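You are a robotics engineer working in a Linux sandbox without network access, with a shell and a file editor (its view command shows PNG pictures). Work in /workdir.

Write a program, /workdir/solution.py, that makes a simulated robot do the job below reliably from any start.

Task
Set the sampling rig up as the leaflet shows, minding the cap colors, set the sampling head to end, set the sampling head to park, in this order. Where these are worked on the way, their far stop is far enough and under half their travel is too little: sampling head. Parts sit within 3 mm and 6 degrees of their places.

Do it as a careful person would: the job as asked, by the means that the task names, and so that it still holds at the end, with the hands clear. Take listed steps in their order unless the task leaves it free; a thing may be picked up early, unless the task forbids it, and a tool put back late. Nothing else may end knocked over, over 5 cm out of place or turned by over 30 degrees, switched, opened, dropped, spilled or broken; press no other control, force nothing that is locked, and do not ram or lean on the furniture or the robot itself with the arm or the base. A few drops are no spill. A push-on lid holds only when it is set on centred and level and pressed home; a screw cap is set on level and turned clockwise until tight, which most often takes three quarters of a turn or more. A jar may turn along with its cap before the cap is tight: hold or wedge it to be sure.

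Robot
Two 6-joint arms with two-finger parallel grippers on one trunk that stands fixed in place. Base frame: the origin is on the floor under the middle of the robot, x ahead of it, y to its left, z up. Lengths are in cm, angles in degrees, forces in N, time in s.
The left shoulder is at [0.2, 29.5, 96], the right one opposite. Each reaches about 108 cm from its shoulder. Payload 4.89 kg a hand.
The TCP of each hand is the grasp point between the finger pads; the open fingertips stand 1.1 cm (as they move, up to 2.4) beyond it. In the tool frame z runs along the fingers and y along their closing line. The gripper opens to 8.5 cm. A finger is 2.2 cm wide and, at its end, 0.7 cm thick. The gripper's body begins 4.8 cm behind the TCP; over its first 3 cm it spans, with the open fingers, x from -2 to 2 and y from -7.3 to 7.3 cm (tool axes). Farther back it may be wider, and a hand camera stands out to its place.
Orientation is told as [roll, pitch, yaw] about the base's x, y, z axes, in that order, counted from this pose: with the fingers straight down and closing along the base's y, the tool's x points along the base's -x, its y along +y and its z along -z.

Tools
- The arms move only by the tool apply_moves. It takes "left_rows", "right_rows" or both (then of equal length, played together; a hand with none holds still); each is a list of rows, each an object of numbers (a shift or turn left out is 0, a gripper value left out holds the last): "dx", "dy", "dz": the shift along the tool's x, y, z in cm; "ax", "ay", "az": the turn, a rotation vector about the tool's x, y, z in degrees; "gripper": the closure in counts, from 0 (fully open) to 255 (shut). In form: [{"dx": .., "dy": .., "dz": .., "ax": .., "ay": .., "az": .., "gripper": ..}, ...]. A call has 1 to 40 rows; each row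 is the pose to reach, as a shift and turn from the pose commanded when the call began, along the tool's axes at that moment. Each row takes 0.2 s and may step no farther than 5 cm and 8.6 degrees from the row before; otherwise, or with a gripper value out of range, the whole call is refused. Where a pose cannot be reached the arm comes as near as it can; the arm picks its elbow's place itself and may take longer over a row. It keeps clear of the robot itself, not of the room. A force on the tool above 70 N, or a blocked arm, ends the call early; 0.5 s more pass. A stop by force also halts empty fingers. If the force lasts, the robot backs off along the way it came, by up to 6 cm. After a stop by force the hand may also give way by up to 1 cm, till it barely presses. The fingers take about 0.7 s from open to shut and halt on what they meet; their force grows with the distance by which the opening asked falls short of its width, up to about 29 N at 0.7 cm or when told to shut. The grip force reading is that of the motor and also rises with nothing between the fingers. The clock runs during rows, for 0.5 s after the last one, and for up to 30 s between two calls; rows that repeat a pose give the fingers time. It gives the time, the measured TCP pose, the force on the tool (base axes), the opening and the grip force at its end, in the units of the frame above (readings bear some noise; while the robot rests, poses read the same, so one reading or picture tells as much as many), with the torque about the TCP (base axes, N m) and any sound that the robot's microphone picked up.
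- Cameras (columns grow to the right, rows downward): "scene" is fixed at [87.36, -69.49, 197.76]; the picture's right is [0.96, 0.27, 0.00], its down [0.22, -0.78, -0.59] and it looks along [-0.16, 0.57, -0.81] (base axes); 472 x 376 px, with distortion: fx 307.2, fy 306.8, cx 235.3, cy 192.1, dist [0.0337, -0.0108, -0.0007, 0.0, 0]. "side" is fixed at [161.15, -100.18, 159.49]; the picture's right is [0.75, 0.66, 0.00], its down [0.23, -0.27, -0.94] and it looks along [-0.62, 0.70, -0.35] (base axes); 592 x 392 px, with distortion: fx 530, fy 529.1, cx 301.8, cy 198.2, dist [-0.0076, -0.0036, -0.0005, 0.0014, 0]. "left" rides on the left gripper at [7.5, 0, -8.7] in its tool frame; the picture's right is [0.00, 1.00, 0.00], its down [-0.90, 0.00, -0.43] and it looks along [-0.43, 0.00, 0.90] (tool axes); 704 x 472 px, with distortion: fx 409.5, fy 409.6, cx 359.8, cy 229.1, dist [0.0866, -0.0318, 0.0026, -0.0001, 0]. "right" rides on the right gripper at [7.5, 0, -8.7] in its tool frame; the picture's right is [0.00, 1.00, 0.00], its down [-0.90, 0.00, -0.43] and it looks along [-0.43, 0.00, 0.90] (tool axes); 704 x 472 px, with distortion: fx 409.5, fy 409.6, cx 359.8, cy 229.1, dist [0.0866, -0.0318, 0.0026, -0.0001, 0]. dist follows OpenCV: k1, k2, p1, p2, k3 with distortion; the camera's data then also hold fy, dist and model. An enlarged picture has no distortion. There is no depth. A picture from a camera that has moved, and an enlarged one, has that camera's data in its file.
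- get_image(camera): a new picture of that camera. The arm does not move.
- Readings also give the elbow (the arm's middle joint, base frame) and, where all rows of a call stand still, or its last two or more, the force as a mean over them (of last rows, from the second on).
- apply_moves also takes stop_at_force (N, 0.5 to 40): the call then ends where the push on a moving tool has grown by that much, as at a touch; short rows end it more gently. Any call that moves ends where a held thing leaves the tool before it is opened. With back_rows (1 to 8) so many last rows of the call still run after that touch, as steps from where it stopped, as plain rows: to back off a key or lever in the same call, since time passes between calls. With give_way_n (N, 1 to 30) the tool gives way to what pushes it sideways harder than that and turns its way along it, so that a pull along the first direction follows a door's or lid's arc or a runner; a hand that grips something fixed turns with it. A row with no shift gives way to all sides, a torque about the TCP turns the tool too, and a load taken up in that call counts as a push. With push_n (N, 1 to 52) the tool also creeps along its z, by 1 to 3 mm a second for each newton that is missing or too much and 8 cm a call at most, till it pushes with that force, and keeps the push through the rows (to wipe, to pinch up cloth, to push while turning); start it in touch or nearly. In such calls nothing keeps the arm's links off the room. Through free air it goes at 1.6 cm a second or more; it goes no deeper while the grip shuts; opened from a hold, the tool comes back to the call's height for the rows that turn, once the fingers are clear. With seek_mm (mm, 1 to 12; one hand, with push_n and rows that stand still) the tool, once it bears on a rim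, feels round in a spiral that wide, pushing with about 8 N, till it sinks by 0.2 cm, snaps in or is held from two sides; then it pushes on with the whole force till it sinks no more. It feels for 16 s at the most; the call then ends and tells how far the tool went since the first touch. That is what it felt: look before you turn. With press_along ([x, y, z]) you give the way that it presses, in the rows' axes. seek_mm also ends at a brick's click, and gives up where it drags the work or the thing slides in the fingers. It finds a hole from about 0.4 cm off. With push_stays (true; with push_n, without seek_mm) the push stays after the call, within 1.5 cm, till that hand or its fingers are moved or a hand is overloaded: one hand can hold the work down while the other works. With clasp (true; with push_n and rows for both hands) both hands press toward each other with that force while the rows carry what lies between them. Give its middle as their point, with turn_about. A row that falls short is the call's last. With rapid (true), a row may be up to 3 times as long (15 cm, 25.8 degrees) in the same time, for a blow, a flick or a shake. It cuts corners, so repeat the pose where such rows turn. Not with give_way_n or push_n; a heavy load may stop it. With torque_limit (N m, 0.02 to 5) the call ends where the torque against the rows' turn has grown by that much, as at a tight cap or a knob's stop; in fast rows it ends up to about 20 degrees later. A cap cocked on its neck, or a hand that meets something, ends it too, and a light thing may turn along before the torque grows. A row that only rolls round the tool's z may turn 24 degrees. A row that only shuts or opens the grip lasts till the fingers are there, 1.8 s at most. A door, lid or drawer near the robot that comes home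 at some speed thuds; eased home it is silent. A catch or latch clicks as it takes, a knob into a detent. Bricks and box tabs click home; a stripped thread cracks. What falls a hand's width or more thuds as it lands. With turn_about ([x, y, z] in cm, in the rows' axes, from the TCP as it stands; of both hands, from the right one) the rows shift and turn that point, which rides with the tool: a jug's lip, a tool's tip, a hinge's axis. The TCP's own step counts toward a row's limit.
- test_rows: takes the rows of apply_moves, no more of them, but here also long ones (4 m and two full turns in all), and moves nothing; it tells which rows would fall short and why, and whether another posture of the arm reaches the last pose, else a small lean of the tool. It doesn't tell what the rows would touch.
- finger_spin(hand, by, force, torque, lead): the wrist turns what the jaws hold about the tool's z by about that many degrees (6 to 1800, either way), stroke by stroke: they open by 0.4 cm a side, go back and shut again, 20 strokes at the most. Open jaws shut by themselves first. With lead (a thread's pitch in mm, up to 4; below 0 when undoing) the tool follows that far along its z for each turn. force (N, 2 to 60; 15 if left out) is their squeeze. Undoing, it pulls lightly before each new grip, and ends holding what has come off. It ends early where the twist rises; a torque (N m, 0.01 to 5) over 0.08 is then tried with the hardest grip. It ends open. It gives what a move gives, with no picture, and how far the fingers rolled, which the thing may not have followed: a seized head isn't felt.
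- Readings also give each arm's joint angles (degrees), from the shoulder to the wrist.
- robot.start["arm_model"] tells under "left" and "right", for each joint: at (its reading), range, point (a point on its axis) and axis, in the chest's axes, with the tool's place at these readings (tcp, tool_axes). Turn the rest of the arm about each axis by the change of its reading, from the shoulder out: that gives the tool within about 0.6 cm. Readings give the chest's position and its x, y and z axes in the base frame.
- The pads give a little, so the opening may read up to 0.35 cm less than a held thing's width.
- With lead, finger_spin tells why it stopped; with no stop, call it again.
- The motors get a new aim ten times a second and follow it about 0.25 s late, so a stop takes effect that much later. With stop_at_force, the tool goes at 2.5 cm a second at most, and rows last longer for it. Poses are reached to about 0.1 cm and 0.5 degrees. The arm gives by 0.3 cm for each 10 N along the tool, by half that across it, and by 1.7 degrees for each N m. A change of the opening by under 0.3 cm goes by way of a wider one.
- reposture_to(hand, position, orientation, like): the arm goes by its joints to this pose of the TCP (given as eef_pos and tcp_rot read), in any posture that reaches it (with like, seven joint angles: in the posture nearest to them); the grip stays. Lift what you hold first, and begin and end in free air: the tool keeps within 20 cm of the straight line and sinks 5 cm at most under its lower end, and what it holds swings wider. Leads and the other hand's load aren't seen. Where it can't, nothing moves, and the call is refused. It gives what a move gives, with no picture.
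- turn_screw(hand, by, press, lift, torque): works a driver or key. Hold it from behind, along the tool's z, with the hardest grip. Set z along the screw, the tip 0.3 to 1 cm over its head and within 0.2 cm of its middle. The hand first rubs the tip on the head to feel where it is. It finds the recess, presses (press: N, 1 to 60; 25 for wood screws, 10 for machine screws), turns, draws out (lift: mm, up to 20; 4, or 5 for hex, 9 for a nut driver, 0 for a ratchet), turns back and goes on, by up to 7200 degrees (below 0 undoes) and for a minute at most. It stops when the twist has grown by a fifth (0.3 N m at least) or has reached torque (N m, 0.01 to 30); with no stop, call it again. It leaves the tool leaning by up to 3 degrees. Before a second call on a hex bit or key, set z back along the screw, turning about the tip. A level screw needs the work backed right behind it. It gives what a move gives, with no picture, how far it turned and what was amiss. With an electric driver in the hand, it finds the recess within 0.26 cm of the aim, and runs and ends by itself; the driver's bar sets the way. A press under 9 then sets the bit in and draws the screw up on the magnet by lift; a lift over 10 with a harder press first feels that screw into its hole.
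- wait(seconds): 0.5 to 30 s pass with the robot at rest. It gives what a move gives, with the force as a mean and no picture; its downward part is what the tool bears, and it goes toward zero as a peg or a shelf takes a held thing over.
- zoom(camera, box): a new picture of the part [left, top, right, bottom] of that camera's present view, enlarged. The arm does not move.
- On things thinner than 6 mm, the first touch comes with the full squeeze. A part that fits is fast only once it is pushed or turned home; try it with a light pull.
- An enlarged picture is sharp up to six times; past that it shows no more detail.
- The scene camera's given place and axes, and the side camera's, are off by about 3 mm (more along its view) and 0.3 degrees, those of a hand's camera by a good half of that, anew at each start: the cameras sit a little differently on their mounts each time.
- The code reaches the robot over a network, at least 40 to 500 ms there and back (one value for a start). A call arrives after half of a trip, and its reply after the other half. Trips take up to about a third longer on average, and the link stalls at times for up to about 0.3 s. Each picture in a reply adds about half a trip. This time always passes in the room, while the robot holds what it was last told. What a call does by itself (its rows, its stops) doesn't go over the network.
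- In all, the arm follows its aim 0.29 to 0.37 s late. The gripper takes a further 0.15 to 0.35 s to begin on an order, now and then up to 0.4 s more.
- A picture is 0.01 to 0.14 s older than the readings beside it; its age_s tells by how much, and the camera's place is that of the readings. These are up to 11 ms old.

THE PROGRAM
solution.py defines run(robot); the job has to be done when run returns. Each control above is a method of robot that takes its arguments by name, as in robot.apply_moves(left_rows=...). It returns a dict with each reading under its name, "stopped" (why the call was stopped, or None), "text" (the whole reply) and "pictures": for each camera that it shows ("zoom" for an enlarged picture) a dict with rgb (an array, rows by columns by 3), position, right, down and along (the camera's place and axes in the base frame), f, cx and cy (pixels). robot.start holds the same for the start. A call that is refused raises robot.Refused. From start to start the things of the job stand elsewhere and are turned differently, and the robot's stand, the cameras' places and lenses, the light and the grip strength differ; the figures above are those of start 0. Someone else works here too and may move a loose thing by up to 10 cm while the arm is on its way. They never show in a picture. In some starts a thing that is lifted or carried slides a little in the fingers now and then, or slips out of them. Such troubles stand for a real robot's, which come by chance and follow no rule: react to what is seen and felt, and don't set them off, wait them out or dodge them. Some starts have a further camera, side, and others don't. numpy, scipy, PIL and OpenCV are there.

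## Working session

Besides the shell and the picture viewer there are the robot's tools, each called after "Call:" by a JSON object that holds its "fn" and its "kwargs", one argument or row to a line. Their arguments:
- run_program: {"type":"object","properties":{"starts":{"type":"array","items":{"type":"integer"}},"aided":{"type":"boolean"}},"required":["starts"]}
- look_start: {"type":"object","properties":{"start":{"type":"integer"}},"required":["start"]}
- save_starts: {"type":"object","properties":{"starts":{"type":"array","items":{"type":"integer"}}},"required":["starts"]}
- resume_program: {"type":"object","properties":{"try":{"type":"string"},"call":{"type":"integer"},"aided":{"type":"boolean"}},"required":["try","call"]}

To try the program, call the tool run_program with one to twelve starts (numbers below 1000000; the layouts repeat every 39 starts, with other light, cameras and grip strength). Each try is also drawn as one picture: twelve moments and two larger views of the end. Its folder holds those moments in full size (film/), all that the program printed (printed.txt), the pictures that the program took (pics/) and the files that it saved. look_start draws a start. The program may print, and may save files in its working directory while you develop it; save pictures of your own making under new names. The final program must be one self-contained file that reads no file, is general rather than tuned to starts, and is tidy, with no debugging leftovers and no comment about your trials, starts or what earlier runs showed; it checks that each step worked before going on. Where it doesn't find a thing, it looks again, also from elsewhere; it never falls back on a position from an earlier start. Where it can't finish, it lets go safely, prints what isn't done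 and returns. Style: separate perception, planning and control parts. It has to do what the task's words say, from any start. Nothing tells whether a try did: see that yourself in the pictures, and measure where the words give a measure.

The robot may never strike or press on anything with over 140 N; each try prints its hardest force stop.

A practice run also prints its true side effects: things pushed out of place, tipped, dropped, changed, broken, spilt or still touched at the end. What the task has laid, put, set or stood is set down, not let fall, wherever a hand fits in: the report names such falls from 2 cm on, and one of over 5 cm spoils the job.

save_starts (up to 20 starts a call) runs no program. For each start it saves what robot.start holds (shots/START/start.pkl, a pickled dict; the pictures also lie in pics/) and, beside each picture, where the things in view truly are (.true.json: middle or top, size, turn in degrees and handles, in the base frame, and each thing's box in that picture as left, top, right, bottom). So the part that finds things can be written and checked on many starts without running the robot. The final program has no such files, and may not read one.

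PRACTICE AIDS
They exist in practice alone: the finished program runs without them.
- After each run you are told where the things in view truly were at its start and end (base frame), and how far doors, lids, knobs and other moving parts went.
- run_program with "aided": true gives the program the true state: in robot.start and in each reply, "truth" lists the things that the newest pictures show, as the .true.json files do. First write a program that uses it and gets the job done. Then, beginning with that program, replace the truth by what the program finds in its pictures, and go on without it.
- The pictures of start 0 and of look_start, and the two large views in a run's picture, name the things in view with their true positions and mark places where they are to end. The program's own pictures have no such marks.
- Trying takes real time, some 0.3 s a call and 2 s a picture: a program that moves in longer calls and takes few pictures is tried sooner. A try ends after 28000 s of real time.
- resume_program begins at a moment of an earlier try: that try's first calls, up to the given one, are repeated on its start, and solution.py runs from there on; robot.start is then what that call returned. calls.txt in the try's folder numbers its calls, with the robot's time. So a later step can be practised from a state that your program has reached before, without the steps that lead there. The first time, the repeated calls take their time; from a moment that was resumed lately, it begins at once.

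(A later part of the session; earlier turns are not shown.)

```bash
cd /workdir; cat src/e_parts.py src/f_routes.py
```

```text
from d_rig import *  # build: drop
from z_weights import WEIGHTS  # build: drop

# =====================================================================================
# Perception: the loose parts
# =====================================================================================

LAYERS = [("down", 3, 16), ("conv", 16, 16), ("down", 16, 32), ("conv", 32, 32), ("down", 32, 32), ("conv", 32, 32),
          ("down", 32, 32), ("conv", 32, 32), ("conv", 32, 32), ("up", 32, 32), ("conv", 32, 32), ("up", 32, 32),
          ("conv", 32, 32), ("up", 32, 16), ("conv", 16, 32), ("out", 32, len(CLASSES))]
OPENINGS = ("mouth", "well")
LARGEST_SCALE = 27.0
PAD_MIDDLE = np.array([0.0, 0.0, 1.5])


@cache
def network():
    """Matrix and bias of each layer. WEIGHTS holds, for each, the columns' scales, the bias and the rounded matrix."""
    data, at, layers = lzma.decompress(base64.b85decode("".join(WEIGHTS.split()))), 0, []
    for kind, inputs, outputs in LAYERS:
        rows, columns = inputs * {"down": 4, "conv": 9}.get(kind, 1), outputs * (4 if kind == "up" else 1)
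        scale, bias = np.frombuffer(data, np.float16, 2 * columns, at).astype(np.float32).reshape(2, columns)
        layers.append((np.frombuffer(data, np.int8, rows * columns, at + 4 * columns).reshape(rows, columns) * scale, bias))
        at += (4 + rows) * columns
    return layers


def classify(rgb, white):
    """The probability of each class at every second pixel, by a small U-shaped convolutional network."""
    height, width = rgb.shape[:2]
    x = np.pad((np.sqrt(rgb / np.float32(white)) - 0.7) * 4, ((0, -height % 16), (0, -width % 16), (0, 0)), mode="edge")
    skips = []
    for (kind, inputs, outputs), (matrix, bias) in zip(LAYERS, network()):
        h, w = x.shape[:2]
        if kind == "down":
            skips.append(x)
            x = np.maximum(x.reshape(h // 2, 2, w // 2, -1).swapaxes(1, 2).reshape(h // 2, w // 2, -1) @ matrix + bias, 0)
        elif kind == "conv":
            padded = np.pad(x, ((1, 1), (1, 1), (0, 0)))
            rows = np.concatenate([padded[:, k:k + w] for k in range(3)], axis=-1)
            total = sum(rows[k:k + h] @ part for k, part in enumerate(np.split(matrix, 3)))
            x = np.maximum(total + bias + (x if inputs == outputs else 0), 0)
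        elif kind == "up":
            x = (x @ matrix + bias).reshape(h, w, 2, -1).swapaxes(1, 2).reshape(2 * h, 2 * w, -1) + skips.pop()
        else:
            x = x @ matrix + bias
    x = np.exp(x - x.max(axis=-1, keepdims=True))[:height // 2, :width // 2]
    return x / x.sum(axis=-1, keepdims=True)


def label(view, focus):
    """Adds the class maps to a view, working at a size that suits things as far away as the focus."""
    size = 2 * np.round(view.size / 2 * min(1.0, LARGEST_SCALE / view.scale_at(focus))).astype(int)
    chances = classify(cv2.resize(view.rgb, tuple(size), interpolation=cv2.INTER_AREA), np.percentile(view.rgb, 85) + 10)
    view.labels = np.round(255 * np.moveaxis(chances, -1, 0)).astype(np.uint8)
    return view


def class_map(view, names):
    total = view.labels[[CLASSES.index(name) for name in set(names)]].sum(axis=0, dtype=np.float32) / 255
    return cv2.resize(total, tuple(view.size), interpolation=cv2.INTER_LINEAR)


def in_sight(view, points, solids, slack=0.3):
    """Which points lie in the picture, hidden neither by the hand's fingers nor by the solids."""
    uv = view.project(points)
    seen = view.inside(uv) & ~pick(view.fingers, uv) & ((points - view.eye) @ view.T[:3, 2] > 1)
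    rays, lengths = unit(points - view.eye), np.linalg.norm(points - view.eye, axis=-1)
    middle = points.reshape(-1, 3).mean(axis=0)
    spread, toward = np.linalg.norm(points - middle, axis=-1).max(), unit(middle - view.eye)
    for solid in solids:
        if np.linalg.norm(np.cross(solid.T[:3, 3] - view.eye, toward)) < spread + np.linalg.norm(solid.half):
            seen &= solid.entry(view.eye, rays) > lengths - slack
    return seen


@dataclass(eq=False)
class Part:
    """A loose part, with the name of the seat that it is in, and the views that showed it where it now is."""
    kind: Kind
    T: np.ndarray
    seat: str = None
    views: list = field(default_factory=list)

    @property
    def middle(self):
        return apply(self.T, self.kind.middle)

    def solids(self):
        return [section.carried(self.T, "part") for section in self.kind.sections if section.name not in OPENINGS]


def compare(kind, T, view, occluders):
    """How well a part at T matches a view (0 to 1), and the area (sq cm) and the share of it that are in sight."""
    sections, middle = [section.carried(T) for section in kind.sections], apply(T, kind.middle)
    scale = view.scale_at(middle)
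    if scale > view.f / 6 or not view.inside(view.project(middle), -6 * scale):
        return 0.0, 0.0, 0.0
    uv = view.project(np.vstack([section.corners() for section in sections]))
    step = max(1.0, 0.08 * kind.width * scale)
    low, high = np.maximum(uv.min(axis=0), -view.size), np.minimum(uv.max(axis=0), 2 * view.size)
    grid = np.stack(np.meshgrid(*[np.arange(a, b, step) for a, b in zip(low, high)]), axis=-1).reshape(-1, 2)
    rays = view.rays(grid)
    entries = np.stack([section.entry(view.eye, rays) for section in sections])
    hit = np.isfinite(entries.min(axis=0))
    seen = hit.any() and in_sight(view, view.eye + rays[hit] * entries.min(axis=0)[hit, None], occluders, 0.1)
    if not np.any(seen):
        return 0.0, 0.0, 0.0
    classes = np.array([CLASSES.index(section.name) for section in sections])[entries.argmin(axis=0)[hit][seen]]
    chances = pick(np.moveaxis(view.labels, 0, -1), (grid[hit][seen] + 0.5) * view.labels.shape[2] / view.size[0] - 0.5) / 255
    present, counts = np.unique(classes, return_counts=True)
    match = np.average([chances[classes == c, c].mean() for c in present], weights=np.sqrt(counts))
    return float(match), seen.sum() * (step / scale) ** 2, seen.mean()


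def agreement(kind, T, views, occluders):
    """The match over all views that show enough of the part, and how many do."""
    matches = [match for match, area, _ in (compare(kind, T, view, occluders) for view in views) if area > 0.4 * kind.width**2]
    return (float(np.mean(matches)) if matches else 0.0), len(matches)


def part_marks(kind, T, view, occluders, reach):
    """The outlines of a part's sections as found in the class maps of one view."""
    marks, openings = [], [section.name for section in kind.sections if section.name in OPENINGS]
    bodies = [section for section in kind.sections if section.name not in OPENINGS]
    pixels = max(2.5, reach * view.scale_at(apply(T, kind.middle)))
    for section in kind.sections:
        if section.name in OPENINGS and dot(unit(view.eye - apply(T, section.T[:3, 3])), T[:3, 2]) < 0.3:
            continue
        points, normals = outline(view, section.corners(), T, 3.0)
        others = [body.carried(T) for body in bodies if body is not section and section.name not in OPENINGS]
        inward = apply(T, points + 0.08 * unit(section.T[:3, 3] - points))
        keep = in_sight(view, apply(T, points), occluders) & in_sight(view, inward, others, 0.15)
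        if keep.sum() > 2:
            image = class_map(view, [section.name] + openings)
            marks.append(mark_edges(view, image, points[keep], normals[keep], T, pixels, 0.3))
    return marks


def fit_part(kind, T, views, occluders, reaches, stiffness=None):
    """Fits a part's pose to its outlines. stiffness(T) gives residuals that hold the pose to what is known of it."""
    centre = pose(kind.middle)
    for reach in reaches:
        marks = [m for view in views for m in part_marks(kind, T, view, occluders, reach) if len(m.points)]
        if not marks:
            break

        def moved(x):
            return nudged(T @ centre, x) @ inverse(centre)

        def misfit(x):
            at = moved(x)
            return np.concatenate([m.misfit(at) for m in marks])

        def prior(x):
            return np.concatenate([x * [1, 1, 1, 0.1, 0.1, 0.1], stiffness(moved(x)) if stiffness else []])

        T = moved(robust_solve(misfit, 6, prior, max(1.0, 6 * reach))[0])
    return T


def standing_on(level):
    """A stiffness that keeps a part upright with its foot at this height."""
    return lambda T: 3000 * np.array([T[0, 2], T[1, 2], 0.2 * (T[2, 3] - level)])


def lying_on(level, kind):
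    """A stiffness that keeps a part on its side, resting at this height."""
    return lambda T: 3000 * np.array([T[2, 2], 0.2 * (apply(T, kind.middle)[2] - level - kind.sections[0].half[0])])


def held_like(expected, tool):
    """A stiffness that lets a held part slide and pivot between the pads, and hardly do anything else."""
    def stiffness(T):
        motion = inverse(tool) @ T @ inverse(expected) @ tool
        return np.concatenate([apply(motion, PAD_MIDDLE) - PAD_MIDDLE, turn_of(motion[:3, :3])]) * [6, 30, 6, 6, 0.4, 6]
    return stiffness


def fit_held(kind, expected, tool, view):
    """The pose of a held part from the picture of the hand that holds it, and how well it matches."""
    def refined(T):
        T = fit_part(kind, T, [view], [], (0.4, 0.25, 0.2), held_like(T, tool))
        return compare(kind, T, view, [])[0], T

    match, T = refined(expected)
    if match < 0.8:
        pads = tool @ pose(PAD_MIDDLE)
        slips = [nudged(pads, [x, 0, z, 0, pivot, 0]) @ inverse(pads) @ expected
                 for x in (-1, -0.5, 0, 0.5, 1) for z in (-0.6, 0, 0.6, 1.2) for pivot in (-45, -30, -18, -8, 0, 8, 18, 30, 45)]
        for slip in sorted(slips, key=lambda slip: -compare(kind, slip, view, [])[0])[:4]:
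            other = refined(slip)
            match, T = other if other[0] > match + 0.04 else (match, T)
    return T, match


class Ballot:
    """A grid of points in a box, on which views vote for the classes that they show there."""

    def __init__(self, views, region, shut_out):
        self.views, self.shape = views, np.ceil(region.half / 0.2).astype(int)
        cells = (np.indices(self.shape).reshape(3, -1).T + 0.5) / self.shape
        self.points = apply(region.T, (2 * cells - 1) * region.half)
        allowed = np.all([solid.distance(self.points) > 0 for solid in shut_out], axis=0)
        self.sights, self.count = [], np.zeros(len(self.points), np.float32)
        for view in views:
            uv = view.project(self.points)
            seen = np.flatnonzero(allowed & view.inside(uv) & ~pick(view.fingers, uv))
            self.sights.append((seen, np.round(uv[seen]).astype(np.int16)))
            self.count[seen] += 1

    def spots(self, name, apart, count):
        """The likeliest places of a class, best first."""
        total = np.zeros_like(self.count)
        for view, (seen, uv) in zip(self.views, self.sights):
            total[seen] += class_map(view, [name])[uv[:, 1], uv[:, 0]]
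        score = np.where(total > 1.2, total / (self.count + 0.5), 0).reshape(self.shape) ** 2
        score = ndimage.gaussian_filter(score, apart / 1.6, mode="constant")
        peaks = np.flatnonzero((score == ndimage.maximum_filter(score, 2 * int(apart / 0.8) + 1)) & (score > 0.02))
        return self.points[peaks[np.argsort(-score.ravel()[peaks])[:count]]]


def attitudes(kind):
    """Orientations in which to try a part first."""
    if kind.name == "block":
        leans = turn([[0, 0, 0], [12, 0, 0], [-12, 0, 0], [0, 14, 0], [0, -14, 0]])
        return (turn(np.arange(0, 180, 4.0)[:, None] * UP)[:, None] @ leans).reshape(-1, 3, 3)
    tilts = range(15, 181, 15) if kind.name != "syringe" else (15, 60, 75, 90)
    return turn([[0, 0, 0]] + [tilt * heading(azimuth) for tilt in tilts
                               for azimuth in np.linspace(0, 360, int(24 * np.sin(np.radians(tilt))) + 1, endpoint=False)])


def guess_poses(kind, spot, views, floor):
    """The best few poses that put the part's first section (the block: one of its wells) at the spot."""
    R = attitudes(kind)
    anchors = [section.T[:3, 3] for section in (kind.sections[1:] if kind.name == "block" else kind.sections[:1])]
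    T = np.concatenate([pose(spot - R @ anchor, R) for anchor in anchors])
    bodies = [section for section in kind.sections if section.name not in OPENINGS]
    probes = np.vstack([(b.corners()[::4 if b.round else 1] - b.T[:3, 3]) * 0.75 + b.T[:3, 3] for b in bodies])
    holes = np.array([s.T[:3, 3] for s in kind.sections if s.name in OPENINGS]).reshape(-1, 3)
    score = -0.3 * len(views) * np.maximum(floor - 0.3 - apply(T, probes)[..., 2].min(axis=1), 0)
    for view in views:
        score += pick(class_map(view, [s.name for s in kind.sections]), view.project(apply(T, probes))).mean(axis=1)
        if len(holes):
            facing = dot(unit(view.eye - spot), T[:, :3, 2]) > 0.2
            score += 0.5 * facing * (pick(class_map(view, OPENINGS), view.project(apply(T, holes))).mean(axis=1) - 0.3)
    return T[np.argsort(-score)[:3]]


def find_part(kind, ballot, occluders, floor, known, likely):
    """The best match for a part of this kind other than the known ones, the likely poses first; None if none is good."""
    sign, size = ("well", 1.2) if kind.name == "block" else (kind.sections[0].name, min(kind.width, 2.4))
    best, best_match = None, 0.55
    places = [(apply(T, kind.sections[0].T[:3, 3]), [T]) for T in likely] + [(spot, []) for spot in ballot.spots(sign, size, 5)]
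    for spot, poses in places:
        if any(solid.distance(spot) < 0.3 for part in known if part.kind is kind for solid in part.solids()):
            continue
        near = sorted((view for view in ballot.views if view.inside(view.project(spot))), key=lambda v: -v.scale_at(spot))[:6]
        if poses and agreement(kind, poses[0], near, occluders)[0] < 0.25:
            continue
        for T in poses or guess_poses(kind, spot, near, floor):
            T = fit_part(kind, T, near, occluders, (0.3, 0.2) if poses else (0.8, 0.4, 0.25))
            match, count = agreement(kind, T, near, occluders)
            middle = apply(T, kind.middle)
            clear = middle[2] > floor and all(np.linalg.norm(part.middle - middle) > 1.0 for part in known)
            if match > best_match and count >= 2 and clear:
                best, best_match = Part(kind, T, views=near), match
            if best_match > 0.8:
                return best
    return best
from c_views import *  # build: drop

# =====================================================================================
# Planning: free space, routes and viewpoints
# =====================================================================================


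def carry_balls(T, balls):
    return np.column_stack([apply(T, balls[:, :3]), balls[:, 3]])


def clearance(balls, solids, far):
    """For each set of balls (..., n, 4): its least distance from the solids, or far if that is more."""
    least = np.full(balls.shape[:-1], far)
    if least.size:
        low, high = balls[..., :3].reshape(-1, 3).min(axis=0), balls[..., :3].reshape(-1, 3).max(axis=0)
        for solid in solids:
            if solid.distance((low + high) / 2) < np.linalg.norm(high - low) / 2 + balls[..., 3].max() + far:
                least = np.minimum(least, solid.distance(balls[..., :3]) - balls[..., 3])
    return least.min(axis=-1)


class Body:
    """Balls that move as one, sorted into bunches so that those far from a solid can be passed over."""

    def __init__(self, balls):
        bunches = [balls]
        while len(bunches[0]) > 20:
            bunches = [half for b in bunches
                       for half in np.array_split(b[np.argsort(b[:, np.ptp(b[:, :3], axis=0).argmax()])], 2)]
        self.bunches = np.array([np.resize(bunch, bunches[0].shape) for bunch in bunches])
        self.middles = self.bunches[..., :3].mean(axis=1)
        self.extents = (np.linalg.norm(self.bunches[..., :3] - self.middles[:, None], axis=-1) + self.bunches[..., 3]).max(axis=1)
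        self.middle = self.middles.mean(axis=0)
        self.extent = (np.linalg.norm(self.middles - self.middle, axis=1) + self.extents).max()

    def clearance(self, T, solids, far):
        """For each pose: the least distance from the solids, or far if that is more."""
        shape, T = T.shape[:-2], T.reshape(-1, 4, 4)
        least, middle, middles = np.full(len(T), far), apply(T, self.middle), apply(T, self.middles)
        for solid in solids:
            near = np.flatnonzero(solid.distance(middle) - self.extent < least)
            if len(near):
                at, bunch = np.nonzero(solid.distance(middles[near]) - self.extents < least[near, None])
                balls = self.bunches[bunch]
                gaps = solid.distance(apply(T[near[at]], balls[..., :3])) - balls[..., 3]
                np.minimum.at(least, near[at], gaps.min(axis=1))
        return least.reshape(shape)


def line(a, b, step=1.5, turn_step=5.0):
    """Poses along the straight way from a to b, both included."""
    twist = turn_of(b[:3, :3] @ a[:3, :3].T)
    count = int(np.ceil(max(np.linalg.norm(b[:3, 3] - a[:3, 3]) / step, np.linalg.norm(twist) / turn_step, 1)))
    share = np.linspace(0, 1, count + 1)[:, None]
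    return pose(a[:3, 3] * (1 - share) + b[:3, 3] * share, turn(share * twist) @ a[:3, :3])


@dataclass
class Space:
    """What one arm has to keep clear of. gaps: the openings it goes with; load: balls that cover what it holds."""
    kinematics: Kinematics
    solids: list
    gaps: tuple = (FULL_GAP,)
    load: np.ndarray = field(default_factory=lambda: np.zeros((0, 4)))

    def arm_room(self, T):
        """Room that the arm's links have at tool poses T (< 0: out of reach or too near something)."""
        _, chain, room = self.kinematics.solve(T)
        ok = room > 0
        room[ok] = np.minimum(room[ok], clearance(link_balls(chain[ok]), self.solids, 6.0) - 0.7)
        return room

    @cached_property
    def hand(self):
        between = [beads((0, -gap / 2, z), (0, gap / 2, z), PAD_HALF, 1.2) for gap in self.gaps
                   for z in fingertip(gap) - np.array([PAD_HALF, 3.2])]
        return Body(np.vstack([*map(finger_balls, self.gaps), *between, HAND_BODY, self.load]))

    def hand_room(self, T, far):
        return self.hand.clearance(T, self.solids, far)

    def allows(self, path, margin):
        """Whether a path keeps the margin, which may taper to the room there is at its two ends."""
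        q = self.kinematics.solve(path)[0]
        arm = self.arm_room(path)
        if np.abs(np.diff(q, axis=0)).max(initial=0) > 30 or arm.min() < min(0.0, arm[0] - 0.2):
            return False
        hand = self.hand_room(path, margin)
        run = np.concatenate([[0], np.cumsum(np.linalg.norm(np.diff(path[:, :3, 3], axis=0), axis=1))])
        taper = np.minimum(hand[0] + 0.2 * np.maximum(run - 5, 0), hand[-1] + 0.2 * np.maximum(run[-1] - run - 5, 0))
        return bool(np.all(hand >= np.minimum(margin, taper - 0.1) - 1e-6))

    def sidestep(self, T, margin):
        """The way from T to the nearest pose from which the hand can rise past everything."""
        steps = [reach * heading(azimuth) + rise * UP
                 for reach, rise in ((1.5, 1), (3, 1.5), (6, 2), (3, -0.3)) for azimuth in range(0, 360, 45)]
        for step in [0 * UP, *steps]:
            aside = shifted(T, step)
            rise = line(aside, shifted(aside, 16 * UP))
            rise = rise[np.cumprod(self.kinematics.solve(rise)[2] > 0) > 0]
            if len(rise) > 2 and self.allows(np.concatenate([line(T, aside, 0.7), rise[1:]]), margin):
                return line(T, aside, 0.7) if step.any() else T[None]
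        return T[None]

    def swing(self, a, b):
        """Poses from a to b with all joints moving evenly."""
        qa, qb = self.kinematics.solve(np.stack([a, b]))[0]
        path = self.kinematics.forward(np.linspace(qa, qb, int(np.abs(qb - qa)[:3].sum() / 1.5 + np.abs(qb - qa).max() / 4) + 2))
        path[0], path[-1] = a, b
        return path

    def way_out(self, start, height):
        """A path carried on till it is at least this high, straight up or drawing back toward the shoulder."""
        T = start[-1]
        rise = max(height - T[2, 3], 0.0)
        inward = unit((self.kinematics.base - T[:3, 3]) * [1, 1, 0])
        for back in (0, 5, 10, 16):
            top = shifted(T, rise * UP + back * inward)
            if self.kinematics.solve(top)[2] > 0:
                knee = shifted(T, min(rise, 3.0) * UP)
                return np.concatenate([start, line(T, knee)[1:], line(knee, top)[1:]])
        return None

    def route(self, a, b, floor, margin):
        """A free path between two tool poses, as low as may be; None if there is none."""
        start, end, tried = self.sidestep(a, margin), self.sidestep(b, margin), set()
        for height in floor + np.array([0, 9, 12, 16, 21, 26, 31, 37, 44]):
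            key = (max(height, a[2, 3]), max(height, b[2, 3]))
            rise, fall = self.way_out(start, height), self.way_out(end, height)
            if key in tried or rise is None or fall is None:
                continue
            tried.add(key)
            for middle in (line(rise[-1], fall[-1]), self.swing(rise[-1], fall[-1])):
                path = np.concatenate([rise, middle[1:], fall[-2::-1]])
                if self.allows(path, margin):
                    return path
        return self.detour(start, end, floor, margin)

    def detour(self, start, end, floor, margin):
        """A free path between the ends of two short ones, by way of poses drawn in toward the shoulder."""
        for height, reach in itertools.product((12, 22, 32, 40), (42, 52, 34)):
            rise, fall = self.way_out(start, floor + height), self.way_out(end, floor + height)
            if rise is None or fall is None:
                continue
            legs = [rise]
            for top in (rise[-1], fall[-1]):
                out = unit((top[:3, 3] - self.kinematics.base) * [1, 1, 0])
                drawn_in = pose(self.kinematics.base * [1, 1, 0] + reach * out + (floor + 36) * UP,
                                frame_along((0, 0, 0), -UP, top[:3, 0])[:3, :3])
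                legs.append(self.swing(legs[-1][-1], drawn_in)[1:])
            path = np.concatenate(legs + [self.swing(legs[-1][-1], fall[-1])[1:], fall[-2::-1]])
            if self.allows(path, margin):
                return path
        return None


def tool_poses_facing(target, distances, tilts, azimuths, rolls=(0,)):
    """Tool poses whose camera faces the target, tilted from straight down toward each azimuth."""
    distance, tilt, azimuth, roll = np.array(list(itertools.product(distances, tilts, azimuths, rolls)), float).T
    R = (turn(azimuth[:, None] * UP) @ turn(tilt[:, None] * [0, -1, 0]) @ turn([180, 0, 0]) @ turn([0, 0, -90])
         @ turn(roll[:, None] * UP))
    return pose(target - distance[:, None] * R[:, :, 2], R) @ inverse(CAMERA_MOUNT)


def hidden(eyes, points, solids):
    """For each eye, the share of the points that the solids hide."""
    covered = np.zeros((len(eyes), len(points)), bool)
    for k, point in enumerate(points):
        rays, lengths = unit(eyes - point), np.linalg.norm(eyes - point, axis=1)
        for solid in solids:
            if solid.distance(point) > 0:
                covered[:, k] |= solid.entry(point, rays) < lengths
    return covered.mean(axis=1)


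def viewpoints(space, now, points, occluders, distance, tilt, earlier):
    """Tool poses for a picture of the points from about this distance and tilt, unlike the earlier views, with costs."""
    target = points.mean(axis=0)
    tools = tool_poses_facing(target, distance * np.array([1, 1.25, 1.6]), range(2, 63, 12), range(0, 360, 20), (-35, 0, 35))
    tools = tools[space.arm_room(tools) > 0.3]
    tools = tools[space.hand_room(tools, 3.0) > 2.5]
    eyes = (tools @ CAMERA_MOUNT)[:, :3, 3]
    joints = space.kinematics.solve(np.concatenate([now[None], tools]))[0]
    cost = (np.abs(angle_between(eyes - target, UP) - tilt) / 15 + 3 * (np.linalg.norm(eyes - target, axis=1) / distance - 1)
            + np.abs(joints[1:] - joints[0]).max(axis=1) / 120 + 8 * hidden(eyes, points, occluders))
    for view in earlier:
        if view.inside(view.project(target)):
            cost += 3 * np.maximum(1 - angle_between(eyes - target, view.eye - target) / 35, 0)
    order = np.argsort(cost)[:4]
    return list(zip(cost[order], tools[order]))
```

```bash
cd /workdir; cat src/g_moves.py
```

```text
from e_parts import *  # build: drop
from f_routes import *  # build: drop

# =====================================================================================
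# Planning: what is where, and how to move a part
# =====================================================================================

BACK_OFF = 6.0
OVER_RIM = 1.2
PLAY = 0.7
LEAST_ROOM = 0.1
RELAY_COST = 7.0


@dataclass
class Seat:
    """The pose in which a part is to be left, and how deep it sits there. A passing place has no name."""
    T: np.ndarray
    depth: float = 0.0
    name: str = None


@dataclass
class World:
    """What is known of the bench. misses: tool poses at which something went wrong."""
    stage: np.ndarray
    board: np.ndarray
    travel: float = 0.0
    parts: list = field(default_factory=list)
    misses: list = field(default_factory=list)

    @property
    def head(self):
        return self.stage @ pose([0, HEAD_PARK - self.travel, HEAD_HEIGHT])

    @property
    def leaflet(self):
        return self.board @ LEAFLET_BY_BOARD

    def supports(self):
        return [BENCH.carried(self.board), BOARD.carried(self.board), PLATE.carried(self.stage)]

    def fixtures(self):
        return ([solid.carried(self.stage) for solid in GANTRY + RINGS + STOPS]
                + [solid.carried(self.head) for solid in HEAD_SOLIDS]
                + [solid.carried(self.board) for solid in [SLEEVE, *BOARD_RACKS]]
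                + [solid.carried(self.leaflet) for solid in LEAFLET_SOLIDS])

    def surroundings(self):
        return ROBOT_SOLIDS + [solid.carried(self.board) for solid in APPARATUS]

    def loose(self, *without):
        return [solid for part in self.parts if part not in without for solid in part.solids()]

    def occluders(self, *without):
        return self.supports()[1:] + self.fixtures() + self.loose(*without)

    def solids(self, *without):
        return self.supports() + self.fixtures() + self.surroundings() + self.loose(*without)

    def seated(self, name):
        return next((part for part in self.parts if part.seat == name), None)

    def riders(self):
        """The parts that sit in the head."""
        body = HEAD_BODY.carried(self.head)
        return [part for part in self.parts if any(body.distance(solid.T[:3, 3]) < 1.5 for solid in part.solids())]

    def slid(self, travel):
        """This world with the head, and all that it carries, at another place on its rail."""
        shift, riders = (self.travel - travel) * self.stage[:3, 1], self.riders()
        parts = [Part(part.kind, shifted(part.T, shift), part.seat) if part in riders else part for part in self.parts]
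        return World(self.stage, self.board, travel, parts, self.misses)

    def seat(self, name):
        """A seat by its name: "block", "well 1" to "well 5" from the PARK side, a ring's, "pocket 1" or 2, "hole"."""
        word, _, number = name.partition(" ")
        if word == "well":
            foot = [*np.add(BLOCK_SEAT, WELLS[int(number) - 1]), KINDS["block"].height - WELL_DEPTH]
            return Seat(self.stage @ pose(foot), WELL_DEPTH, name)
        if word == "pocket":
            return Seat(self.head @ pose([*POCKETS[int(number) - 1], -POCKET_DEPTH]), POCKET_DEPTH, name)
        if word == "hole":
            return Seat(self.head @ pose([*SYRINGE_HOLE, -HUB_HEIGHT]), HUB_HEIGHT, name)
        if word == "block":
            return Seat(self.stage @ pose([*BLOCK_SEAT, 0]), STOP_HEIGHT, name)
        return Seat(self.stage @ pose([*CUP_SEATS[word], 0]), RING_HEIGHT, name)

    def sleeve(self):
        return Seat(self.board @ pose([*SLEEVE.T[:2, 3], SLEEVE.T[2, 3] + SLEEVE.half[2] - HUB_HEIGHT]), HUB_HEIGHT)

    def in_the_way(self, part, seat):
        """The other parts that stand in this one, or where it has to come down to its seat."""
        way = Body(load_balls(part.kind)), line(seat.T, shifted(seat.T, (seat.depth + OVER_RIM) * UP))
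        return [other for other in self.parts if other is not part and other.kind.name != "block"
                and (way[0].clearance(way[1], other.solids(), 1.0).min() < -0.1 and not other.seat
                     or part.kind.name == "block" and part.solids()[0].distance(other.T[:3, 3]) < -0.3)]

    def level_under(self, points):
        """The height of the bench, board or plate at each place."""
        level = np.full(points.shape[:-1], self.board[2, 3])
        for solid in self.supports()[1:]:
            top = solid.T[2, 3] + solid.half[2]
            level = np.where(solid.distance(points * [1, 1, 0] + top * UP) < 0.01, top, level)
        return level

    def free_places(self, part, attitude):
        """The poses in which a part turned like this can rest on a level place, and how much room it has in each."""
        balls = carry_balls(pose(R=attitude), load_balls(part.kind))
        corners = np.vstack([section.corners() for section in part.kind.sections]) @ attitude.T
        foot = np.append((attitude @ part.kind.middle)[:2], corners[:, 2].min())
        grid = apply(self.board, lattice(np.arange(-10.3, 16, 1.5), np.arange(-18, 56, 1.5), [0])[:, :3])
        grid[:, 2] = self.level_under(grid)
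        rims = grid[:, None] + ((corners[::3] - foot)[:, None] + circle(0.8, 0, count=4)).reshape(-1, 3)
        grid = grid[(np.ptp(self.level_under(rims), axis=1) == 0) & (WORK_TOP.carried(self.board).distance(rims).max(axis=1) < 0)]
        reserved = box("block seat", (-2, 2), (-7.5, 7.5), (0, 3)).carried(self.seat("block").T)
        solids = self.fixtures() + self.surroundings() + self.loose(part) + [reserved, PLUG.carried(self.board)]
        room = Body(balls).clearance(pose((grid - foot)[:, None] + np.outer([0, 6], UP)), solids, 5.0).min(axis=1)
        overhead = np.min([solid.distance(grid + 15 * UP) for solid in solids], axis=0)
        return pose(grid - foot, attitude)[room > 1.2], np.minimum(room, overhead - 5)[room > 1.2]


def sits_in(part, seat):
    """Whether a part is at a seat, to well within what the task allows."""
    return np.linalg.norm(part.middle - apply(seat.T, part.kind.middle)) < 0.27 and angle_between(part.T[:3, 2], UP) < 6


def centred(kind, held):
    """A part's pose in tool axes once the pads have squared it up between them."""
    line_of_pads = np.array([0.0, 1.0, 0.0])
    z = unit(held[:3, 2] * [1, 0, 1])
    x = line_of_pads * np.sign(held[1, 0]) if kind.name == "block" else held[:3, 0]
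    centre = apply(held, kind.middle) * [1, 0, 1]
    return frame_along(centre - kind.height / 2 * z, z, x)


def seating(seat, near, held, kind):
    """The tool pose next to a given one that puts a part held like this at the seat's pose."""
    now = near @ held
    x = seat[:3, 0] * np.sign(dot(seat[:3, 0], now[:3, 0])) if kind.name == "block" else now[:3, 0]
    return frame_along(seat[:3, 3], seat[:3, 2], x) @ inverse(held)


def load_balls(kind):
    """Balls that cover a part, in its own axes."""
    if kind.name == "block":
        return np.vstack([lattice([-0.8, 0.8], np.linspace(-6.3, 6.3, 9), [1.3], 1.3), lattice([-2, 2], [-7.5, 7.5], [0, 2.6])])
    return np.vstack([beads(s.T[:3, 3] - (s.half[2] - 0.5 * s.half[0]) * UP, s.T[:3, 3] + (s.half[2] - 0.5 * s.half[0]) * UP,
                            s.half[0], 0.8) for s in kind.sections if s.name not in OPENINGS])


def grasp_pose(kind, tilt, low, reach):
    """The tool's pose in the part's axes, leaning by tilt about its closing line.

    The pads' corners come down to the height low, and at most as far as reach beyond the part's axis.
    """
    sine, cosine = abs(np.sin(np.radians(tilt))), abs(np.cos(np.radians(tilt)))
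    across, height = min(1.2 * sine, reach - PAD_HALF * cosine), low + PAD_HALF * sine
    R = turn([0, tilt, 0]) @ TOOL_DOWN
    pad_end = np.array([-np.sign(tilt) * across, 0, height if abs(tilt) <= 90 else kind.height - height])
    return pose(pad_end - fingertip(kind.width) * R[:, 2], R)


@cache
def grasps_of(name):
    """The grasps of a kind of part (or of the knob), and how much each is to be avoided."""
    kind, options = {**KINDS, "knob": KNOB_KIND}[name], []
    tilts = [0] + [sign * tilt for tilt in (15, 30, 45, 60, 75, 89, 105, 120, 135) for sign in (1, -1)]
    reaches = sorted({3.0, kind.width / 2 - 0.25, 0.5}, reverse=True)
    for tilt, (rank, low), reach in itertools.product(tilts, enumerate(kind.grip_heights), reaches):
        T, cost = grasp_pose(kind, tilt, low, reach), 0.5 * rank + 0.5 * reaches.index(reach) + 0.3 * (tilt < 0)
        if reach < 3 and (abs(tilt) < 40 or name in ("block", "knob") or np.allclose(T, options[-1][0])):
            continue
        if name != "block":
            options.append((T, cost))
        elif abs(tilt) < 50:
            options += [(pose([0, along, 0], turn([0, 0, 90])) @ T, cost + abs(along)) for along in (0, -1.5, 1.5, -3, 3)]
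    return np.array([T for T, _ in options]), np.array([cost for _, cost in options])


def backed_off(T, distance=BACK_OFF):
    return shifted(T, -distance * T[..., :3, 2])


def lift_for(part):
    """How far a part has to rise to be free of any holder."""
    return HUB_HEIGHT + 1.8 if part.kind.name == "syringe" and part.T[2, 2] > 0.8 else 4.0


@cache
def gripping_hand(width, play):
    """The hand as it comes to a part of this width, with the pads where they will be once shut on it."""
    balls = np.vstack([finger_balls(width + play), pad_balls(width - 0.1), HAND_BODY])
    balls[balls[:, 3] > 0, 3] += 0.4
    return Body(balls)


class Dock:
    """The ways in which one hand can hold a part at one place: a cost for each grasp and spin about the part's axis."""

    def __init__(self, kinematics, world, kind, T, lift, grasps, without=()):
        self.width, self.lift = kind.width, lift
        self.space = Space(kinematics, world.solids(*without))
        self.groups = [[s] for s in world.supports()] + [
            [s for s in world.fixtures() + world.surroundings() if s.name != kind.name], world.loose(*without)]
        if kind.name != "block":
            T = frame_along(T[:3, 3], T[:3, 2], -UP if abs(T[2, 2]) < 0.99 else world.stage[:3, 0])
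        spins = np.arange(0, 360, 180.0 if kind.name == "block" else 10.0)
        self.tools = T @ pose(R=turn(spins[:, None] * UP)) @ grasps[:, None]
        self.cost = np.full(self.tools.shape[:2], np.inf)
        self.checked = np.zeros(self.cost.shape, bool)
        ends = np.stack([self.tools, backed_off(self.tools), shifted(self.tools, lift * UP)])
        reach = kinematics.solve(ends)[2].min(axis=0)
        ok = (reach > 0) & (self.tools[..., 2, 2] < 0.05)
        lean = angle_between(self.tools[..., :3, 2], -UP) / 45
        self.extra = 0.3 * np.maximum(3 - reach, 0) + 0.6 * lean**2 + 0.25 * lean**4
        for miss in world.misses:
            alike = np.linalg.norm(self.tools[..., :3, 3] - miss[:3, 3], axis=-1) < 1.0
            self.extra += 3.0 * alike * (np.abs(dot(self.tools[..., :3, 1], miss[:3, 1])) > 0.93)
        plug = PLUG.carried(world.board)
        self.extra += 1.0 * (plug.distance(self.tools[..., :3, 3] + 2.4 * self.tools[..., :3, 2]) < 0.5 * kind.width + 0.8)
        self.cost[ok] = self.extra[ok] + self.crowding(self.tools[ok][:, None])

    def crowding(self, paths, play=PLAY):
        """The cost of how near the hand comes to things along each path."""
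        total = np.zeros(len(paths))
        for group in self.groups:
            ok = np.isfinite(total)
            room = gripping_hand(self.width, play).clearance(paths[ok], group, 0.7).min(axis=-1)
            total[ok] += np.where(room < LEAST_ROOM, np.inf, 3 * ((0.7 - room) / 0.6) ** 2)
        return total

    def best(self, grasp):
        """The best spin for this grasp, checked along the hand's way in and out."""
        while True:
            at = grasp, np.argmin(self.cost[grasp])
            if self.checked[at] or np.isinf(self.cost[at]):
                return at
            T = self.tools[at]
            path = np.concatenate([line(backed_off(T), T, 0.8), line(T, shifted(T, self.lift * UP), 0.8)])
            jump = np.abs(np.diff(self.space.kinematics.solve(path)[0], axis=0)).max()
            free = jump < 30 and self.space.arm_room(path[::2]).min() > 0
            self.cost[at] = self.extra[at] + self.crowding(path[None])[0] if free else np.inf
            self.checked[at] = True

    def opening(self, T):
        """The widest useful opening with which to come to a tool pose."""
        path = line(backed_off(T), T, 0.8)[None]
        least = self.crowding(path)[0]
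        return self.width + next(play for play in (2.0, 1.5, 1.1, PLAY) if self.crowding(path, play)[0] <= least + 0.4)


@dataclass
class Move:
    """One hand takes a part at the tool pose pick, coming with this opening, and leaves it at a seat."""
    side: str
    part: Part
    seat: Seat
    pick: np.ndarray
    place: np.ndarray
    opening: float
    cost: float


class Planner:
    """Chooses hands and grasps, and passing places where a part cannot go straight to its seat."""

    def __init__(self, kinematics, world):
        self.kinematics, self.world = kinematics, world

    def docks(self, kind, T, lift, without):
        return {side: Dock(kinematics, self.world, kind, T, lift, grasps_of(kind.name)[0], without)
                for side, kinematics in self.kinematics.items()}

    def join(self, part, seat, picks, places):
        """The cheapest move between two sets of docks; None if no grasp suits both."""
        moves = []
        for side in self.kinematics:
            pick, place = picks[side], places[side]
            while True:
                total = grasps_of(part.kind.name)[1] + pick.cost.min(axis=1) + place.cost.min(axis=1)
                grasp = np.argmin(total)
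                if np.isinf(total[grasp]):
                    break
                a, b = pick.best(grasp), place.best(grasp)
                if grasps_of(part.kind.name)[1][grasp] + pick.cost[a] + place.cost[b] <= total[grasp]:
                    moves.append(Move(side, part, seat, pick.tools[a], place.tools[b], pick.opening(pick.tools[a]), total[grasp]))
                    break
        return min(moves, key=lambda move: move.cost, default=None)

    def resting_places(self, part, attitude, toward, count):
        """Places at which to leave a part turned like this, well apart and best first."""
        poses, room = self.world.free_places(part, attitude)
        spots = apply(poses, part.kind.middle)
        spans = [np.linalg.norm(spots - kinematics.base, axis=1) for kinematics in self.kinematics.values()]
        near_edge = np.maximum(-7 - apply(inverse(self.world.board), spots)[:, 0], 0)
        badness = (2 * np.maximum(4.5 - room, 0) + 0.3 * np.maximum(np.max(spans, axis=0) - 78, 0) + 0.3 * near_edge
                   + 0.05 * (np.linalg.norm(spots - part.middle, axis=1) + np.linalg.norm(spots - toward, axis=1)))
        chosen = []
        for k in np.argsort(badness):
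            if len(chosen) < count and all(np.linalg.norm(spots[k] - other) > 7 for other in [*spots[chosen], part.middle]):
                chosen.append(k)
        return [Seat(T) for T in poses[chosen]]

    def passing_places(self, part, toward):
        """Places at which to leave a part for a while, best first. One that does not stand may be laid on its side."""
        name, stands = part.kind.name, part.T[2, 2] > 0.7
        if name == "block":
            yaws = azimuth_of(part.T[:3, 0]), azimuth_of(self.world.stage[:3, 0])
            return [seat for yaw in yaws for seat in self.resting_places(part, turn(yaw * UP), toward, 4)]
        upright = [self.world.sleeve()] if name == "syringe" else self.resting_places(part, np.eye(3), toward, 8)
        if stands:
            return upright
        lying = [self.resting_places(part, frame_along(0 * UP, axis)[:3, :3], toward, 3)
                 for axis in heading(azimuth_of(part.middle) + np.array([150, 210, 180]))]
        lying = [seat for rank in itertools.zip_longest(*lying) for seat in rank if seat]
        return lying[:3] + upright[:3] + lying[3:] + upright[3:]

    def first_move(self, part, seat, ignored=()):
        """The first move that brings a part toward its seat, with the cost of all of them; None if there is none."""
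        kind, without = part.kind, (part, *ignored)
        picks = self.docks(kind, part.T, lift_for(part), without)
        if all(np.isinf(dock.cost).all() for dock in picks.values()):
            return None
        places = self.docks(kind, seat.T, seat.depth + OVER_RIM, without)
        best = self.join(part, seat, picks, places)
        if best and best.cost < RELAY_COST + 2 or kind.name == "syringe" and part.T[2, 2] > 0.9:
            return best
        for tried, stop in enumerate(self.passing_places(part, seat.T[:3, 3])):
            if best and best.cost < RELAY_COST + 2 + tried:
                break
            between = self.docks(kind, stop.T, stop.depth + 4.0, without)
            first = self.join(part, stop, picks, between)
            second = first and self.join(part, seat, between, places)
            if second or first and part.T[2, 2] < -0.6:
                first.cost += RELAY_COST + (second.cost if second else 20)
                best = min(first, best or first, key=lambda move: move.cost)
        return best

    def move_aside(self, part, away_from):
        """A move that takes a part to a passing place well away from a point; None if there is none."""
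        picks = self.docks(part.kind, part.T, lift_for(part), [part])
        for stop in self.passing_places(part, part.middle):
            if np.linalg.norm(stop.T[:3, 3] - away_from) > 10:
                move = self.join(part, stop, picks, self.docks(part.kind, stop.T, stop.depth + 4.0, [part]))
                if move:
                    return move
        return None

    def clearing_move(self, part, seat):
        """A move that takes away a neighbour which hinders the hand; None if none would help."""
        neighbours = [other for other in self.world.parts
                      if other is not part and not other.seat and other.kind.name not in ("block", "syringe")
                      and min(solid.distance(other.middle) for solid in part.solids()) < 9]
        options = []
        for ignored in [[other] for other in neighbours] + [neighbours] * (len(neighbours) > 1):
            then = (len(ignored) == 1 or not options) and self.first_move(part, seat, ignored)
            ignored = sorted(ignored, key=lambda other: np.linalg.norm(other.middle - part.middle))
            move = then and next(filter(None, (self.move_aside(other, part.middle) for other in ignored)), None)
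            if move:
                move.cost += RELAY_COST * len(ignored) + then.cost
                options.append(move)
        return min(options, key=lambda move: move.cost, default=None)

    def next_move(self, part, seat):
        """The move to make next so that a part gets to its seat; None if there is none."""
        for other in self.world.in_the_way(part, seat):
            return self.move_aside(other, seat.T[:3, 3])
        move = self.first_move(part, seat)
        if move and move.cost < 18:
            return move
        return min(filter(None, (move, self.clearing_move(part, seat))), key=lambda m: m.cost, default=None)

    def placing(self, side, part, held, seat, near):
        """The tool pose that seats a part held like this (its pose in tool axes), near a given one; None if there is none."""
        dock = Dock(self.kinematics[side], self.world, part.kind, seat.T, seat.depth + OVER_RIM, inverse(held)[None], [part])
        dock.extra += np.linalg.norm(turn_of(near[:3, :3].T @ dock.tools[0, :, :3, :3]), axis=-1) / 60
        dock.cost += dock.extra
        at = dock.best(0)
        return dock.tools[at] if np.isfinite(dock.cost[at]) else None

    def slide(self, goal):
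        """The hand, the grip on the knob and the opening that take the head farthest toward a travel, and how far."""
        grasps, dislike = grasps_of("knob")
        count = int(abs(goal - self.world.travel) / 4) + 2
        options = []
        for side, kinematics in self.kinematics.items():
            worst = None
            for reached, travel in enumerate(np.linspace(self.world.travel, goal, count)):
                world = self.world.slid(travel)
                dock = Dock(kinematics, world, KNOB_KIND, world.head @ KNOB_FOOT, 0.0, grasps)
                first = dock if worst is None else first
                worst = dock.cost if worst is None else np.maximum(worst, dock.cost)
                cost = worst + dislike[:, None] + 2 * np.abs(dot(dock.tools[..., :3, 1], world.stage[:3, 0]))
                for at in zip(*np.unravel_index(np.argsort(cost, axis=None)[:20], cost.shape)):
                    a, b = first.tools[at], dock.tools[at]
                    path = np.concatenate([line(backed_off(a), a), line(a, b), line(b, backed_off(b))])
                    smooth = np.abs(np.diff(kinematics.solve(path)[0], axis=0)).max() < 30
                    if reached and np.isfinite(cost[at]) and smooth and dock.space.arm_room(path).min() > 0:
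                        options.append((cost[at] - 10 * reached, side, a, first, travel))
                        break
        if not options:
            return None
        _, side, grip, dock, travel = min(options, key=lambda option: option[0])
        return side, grip, dock.opening(grip), travel
```

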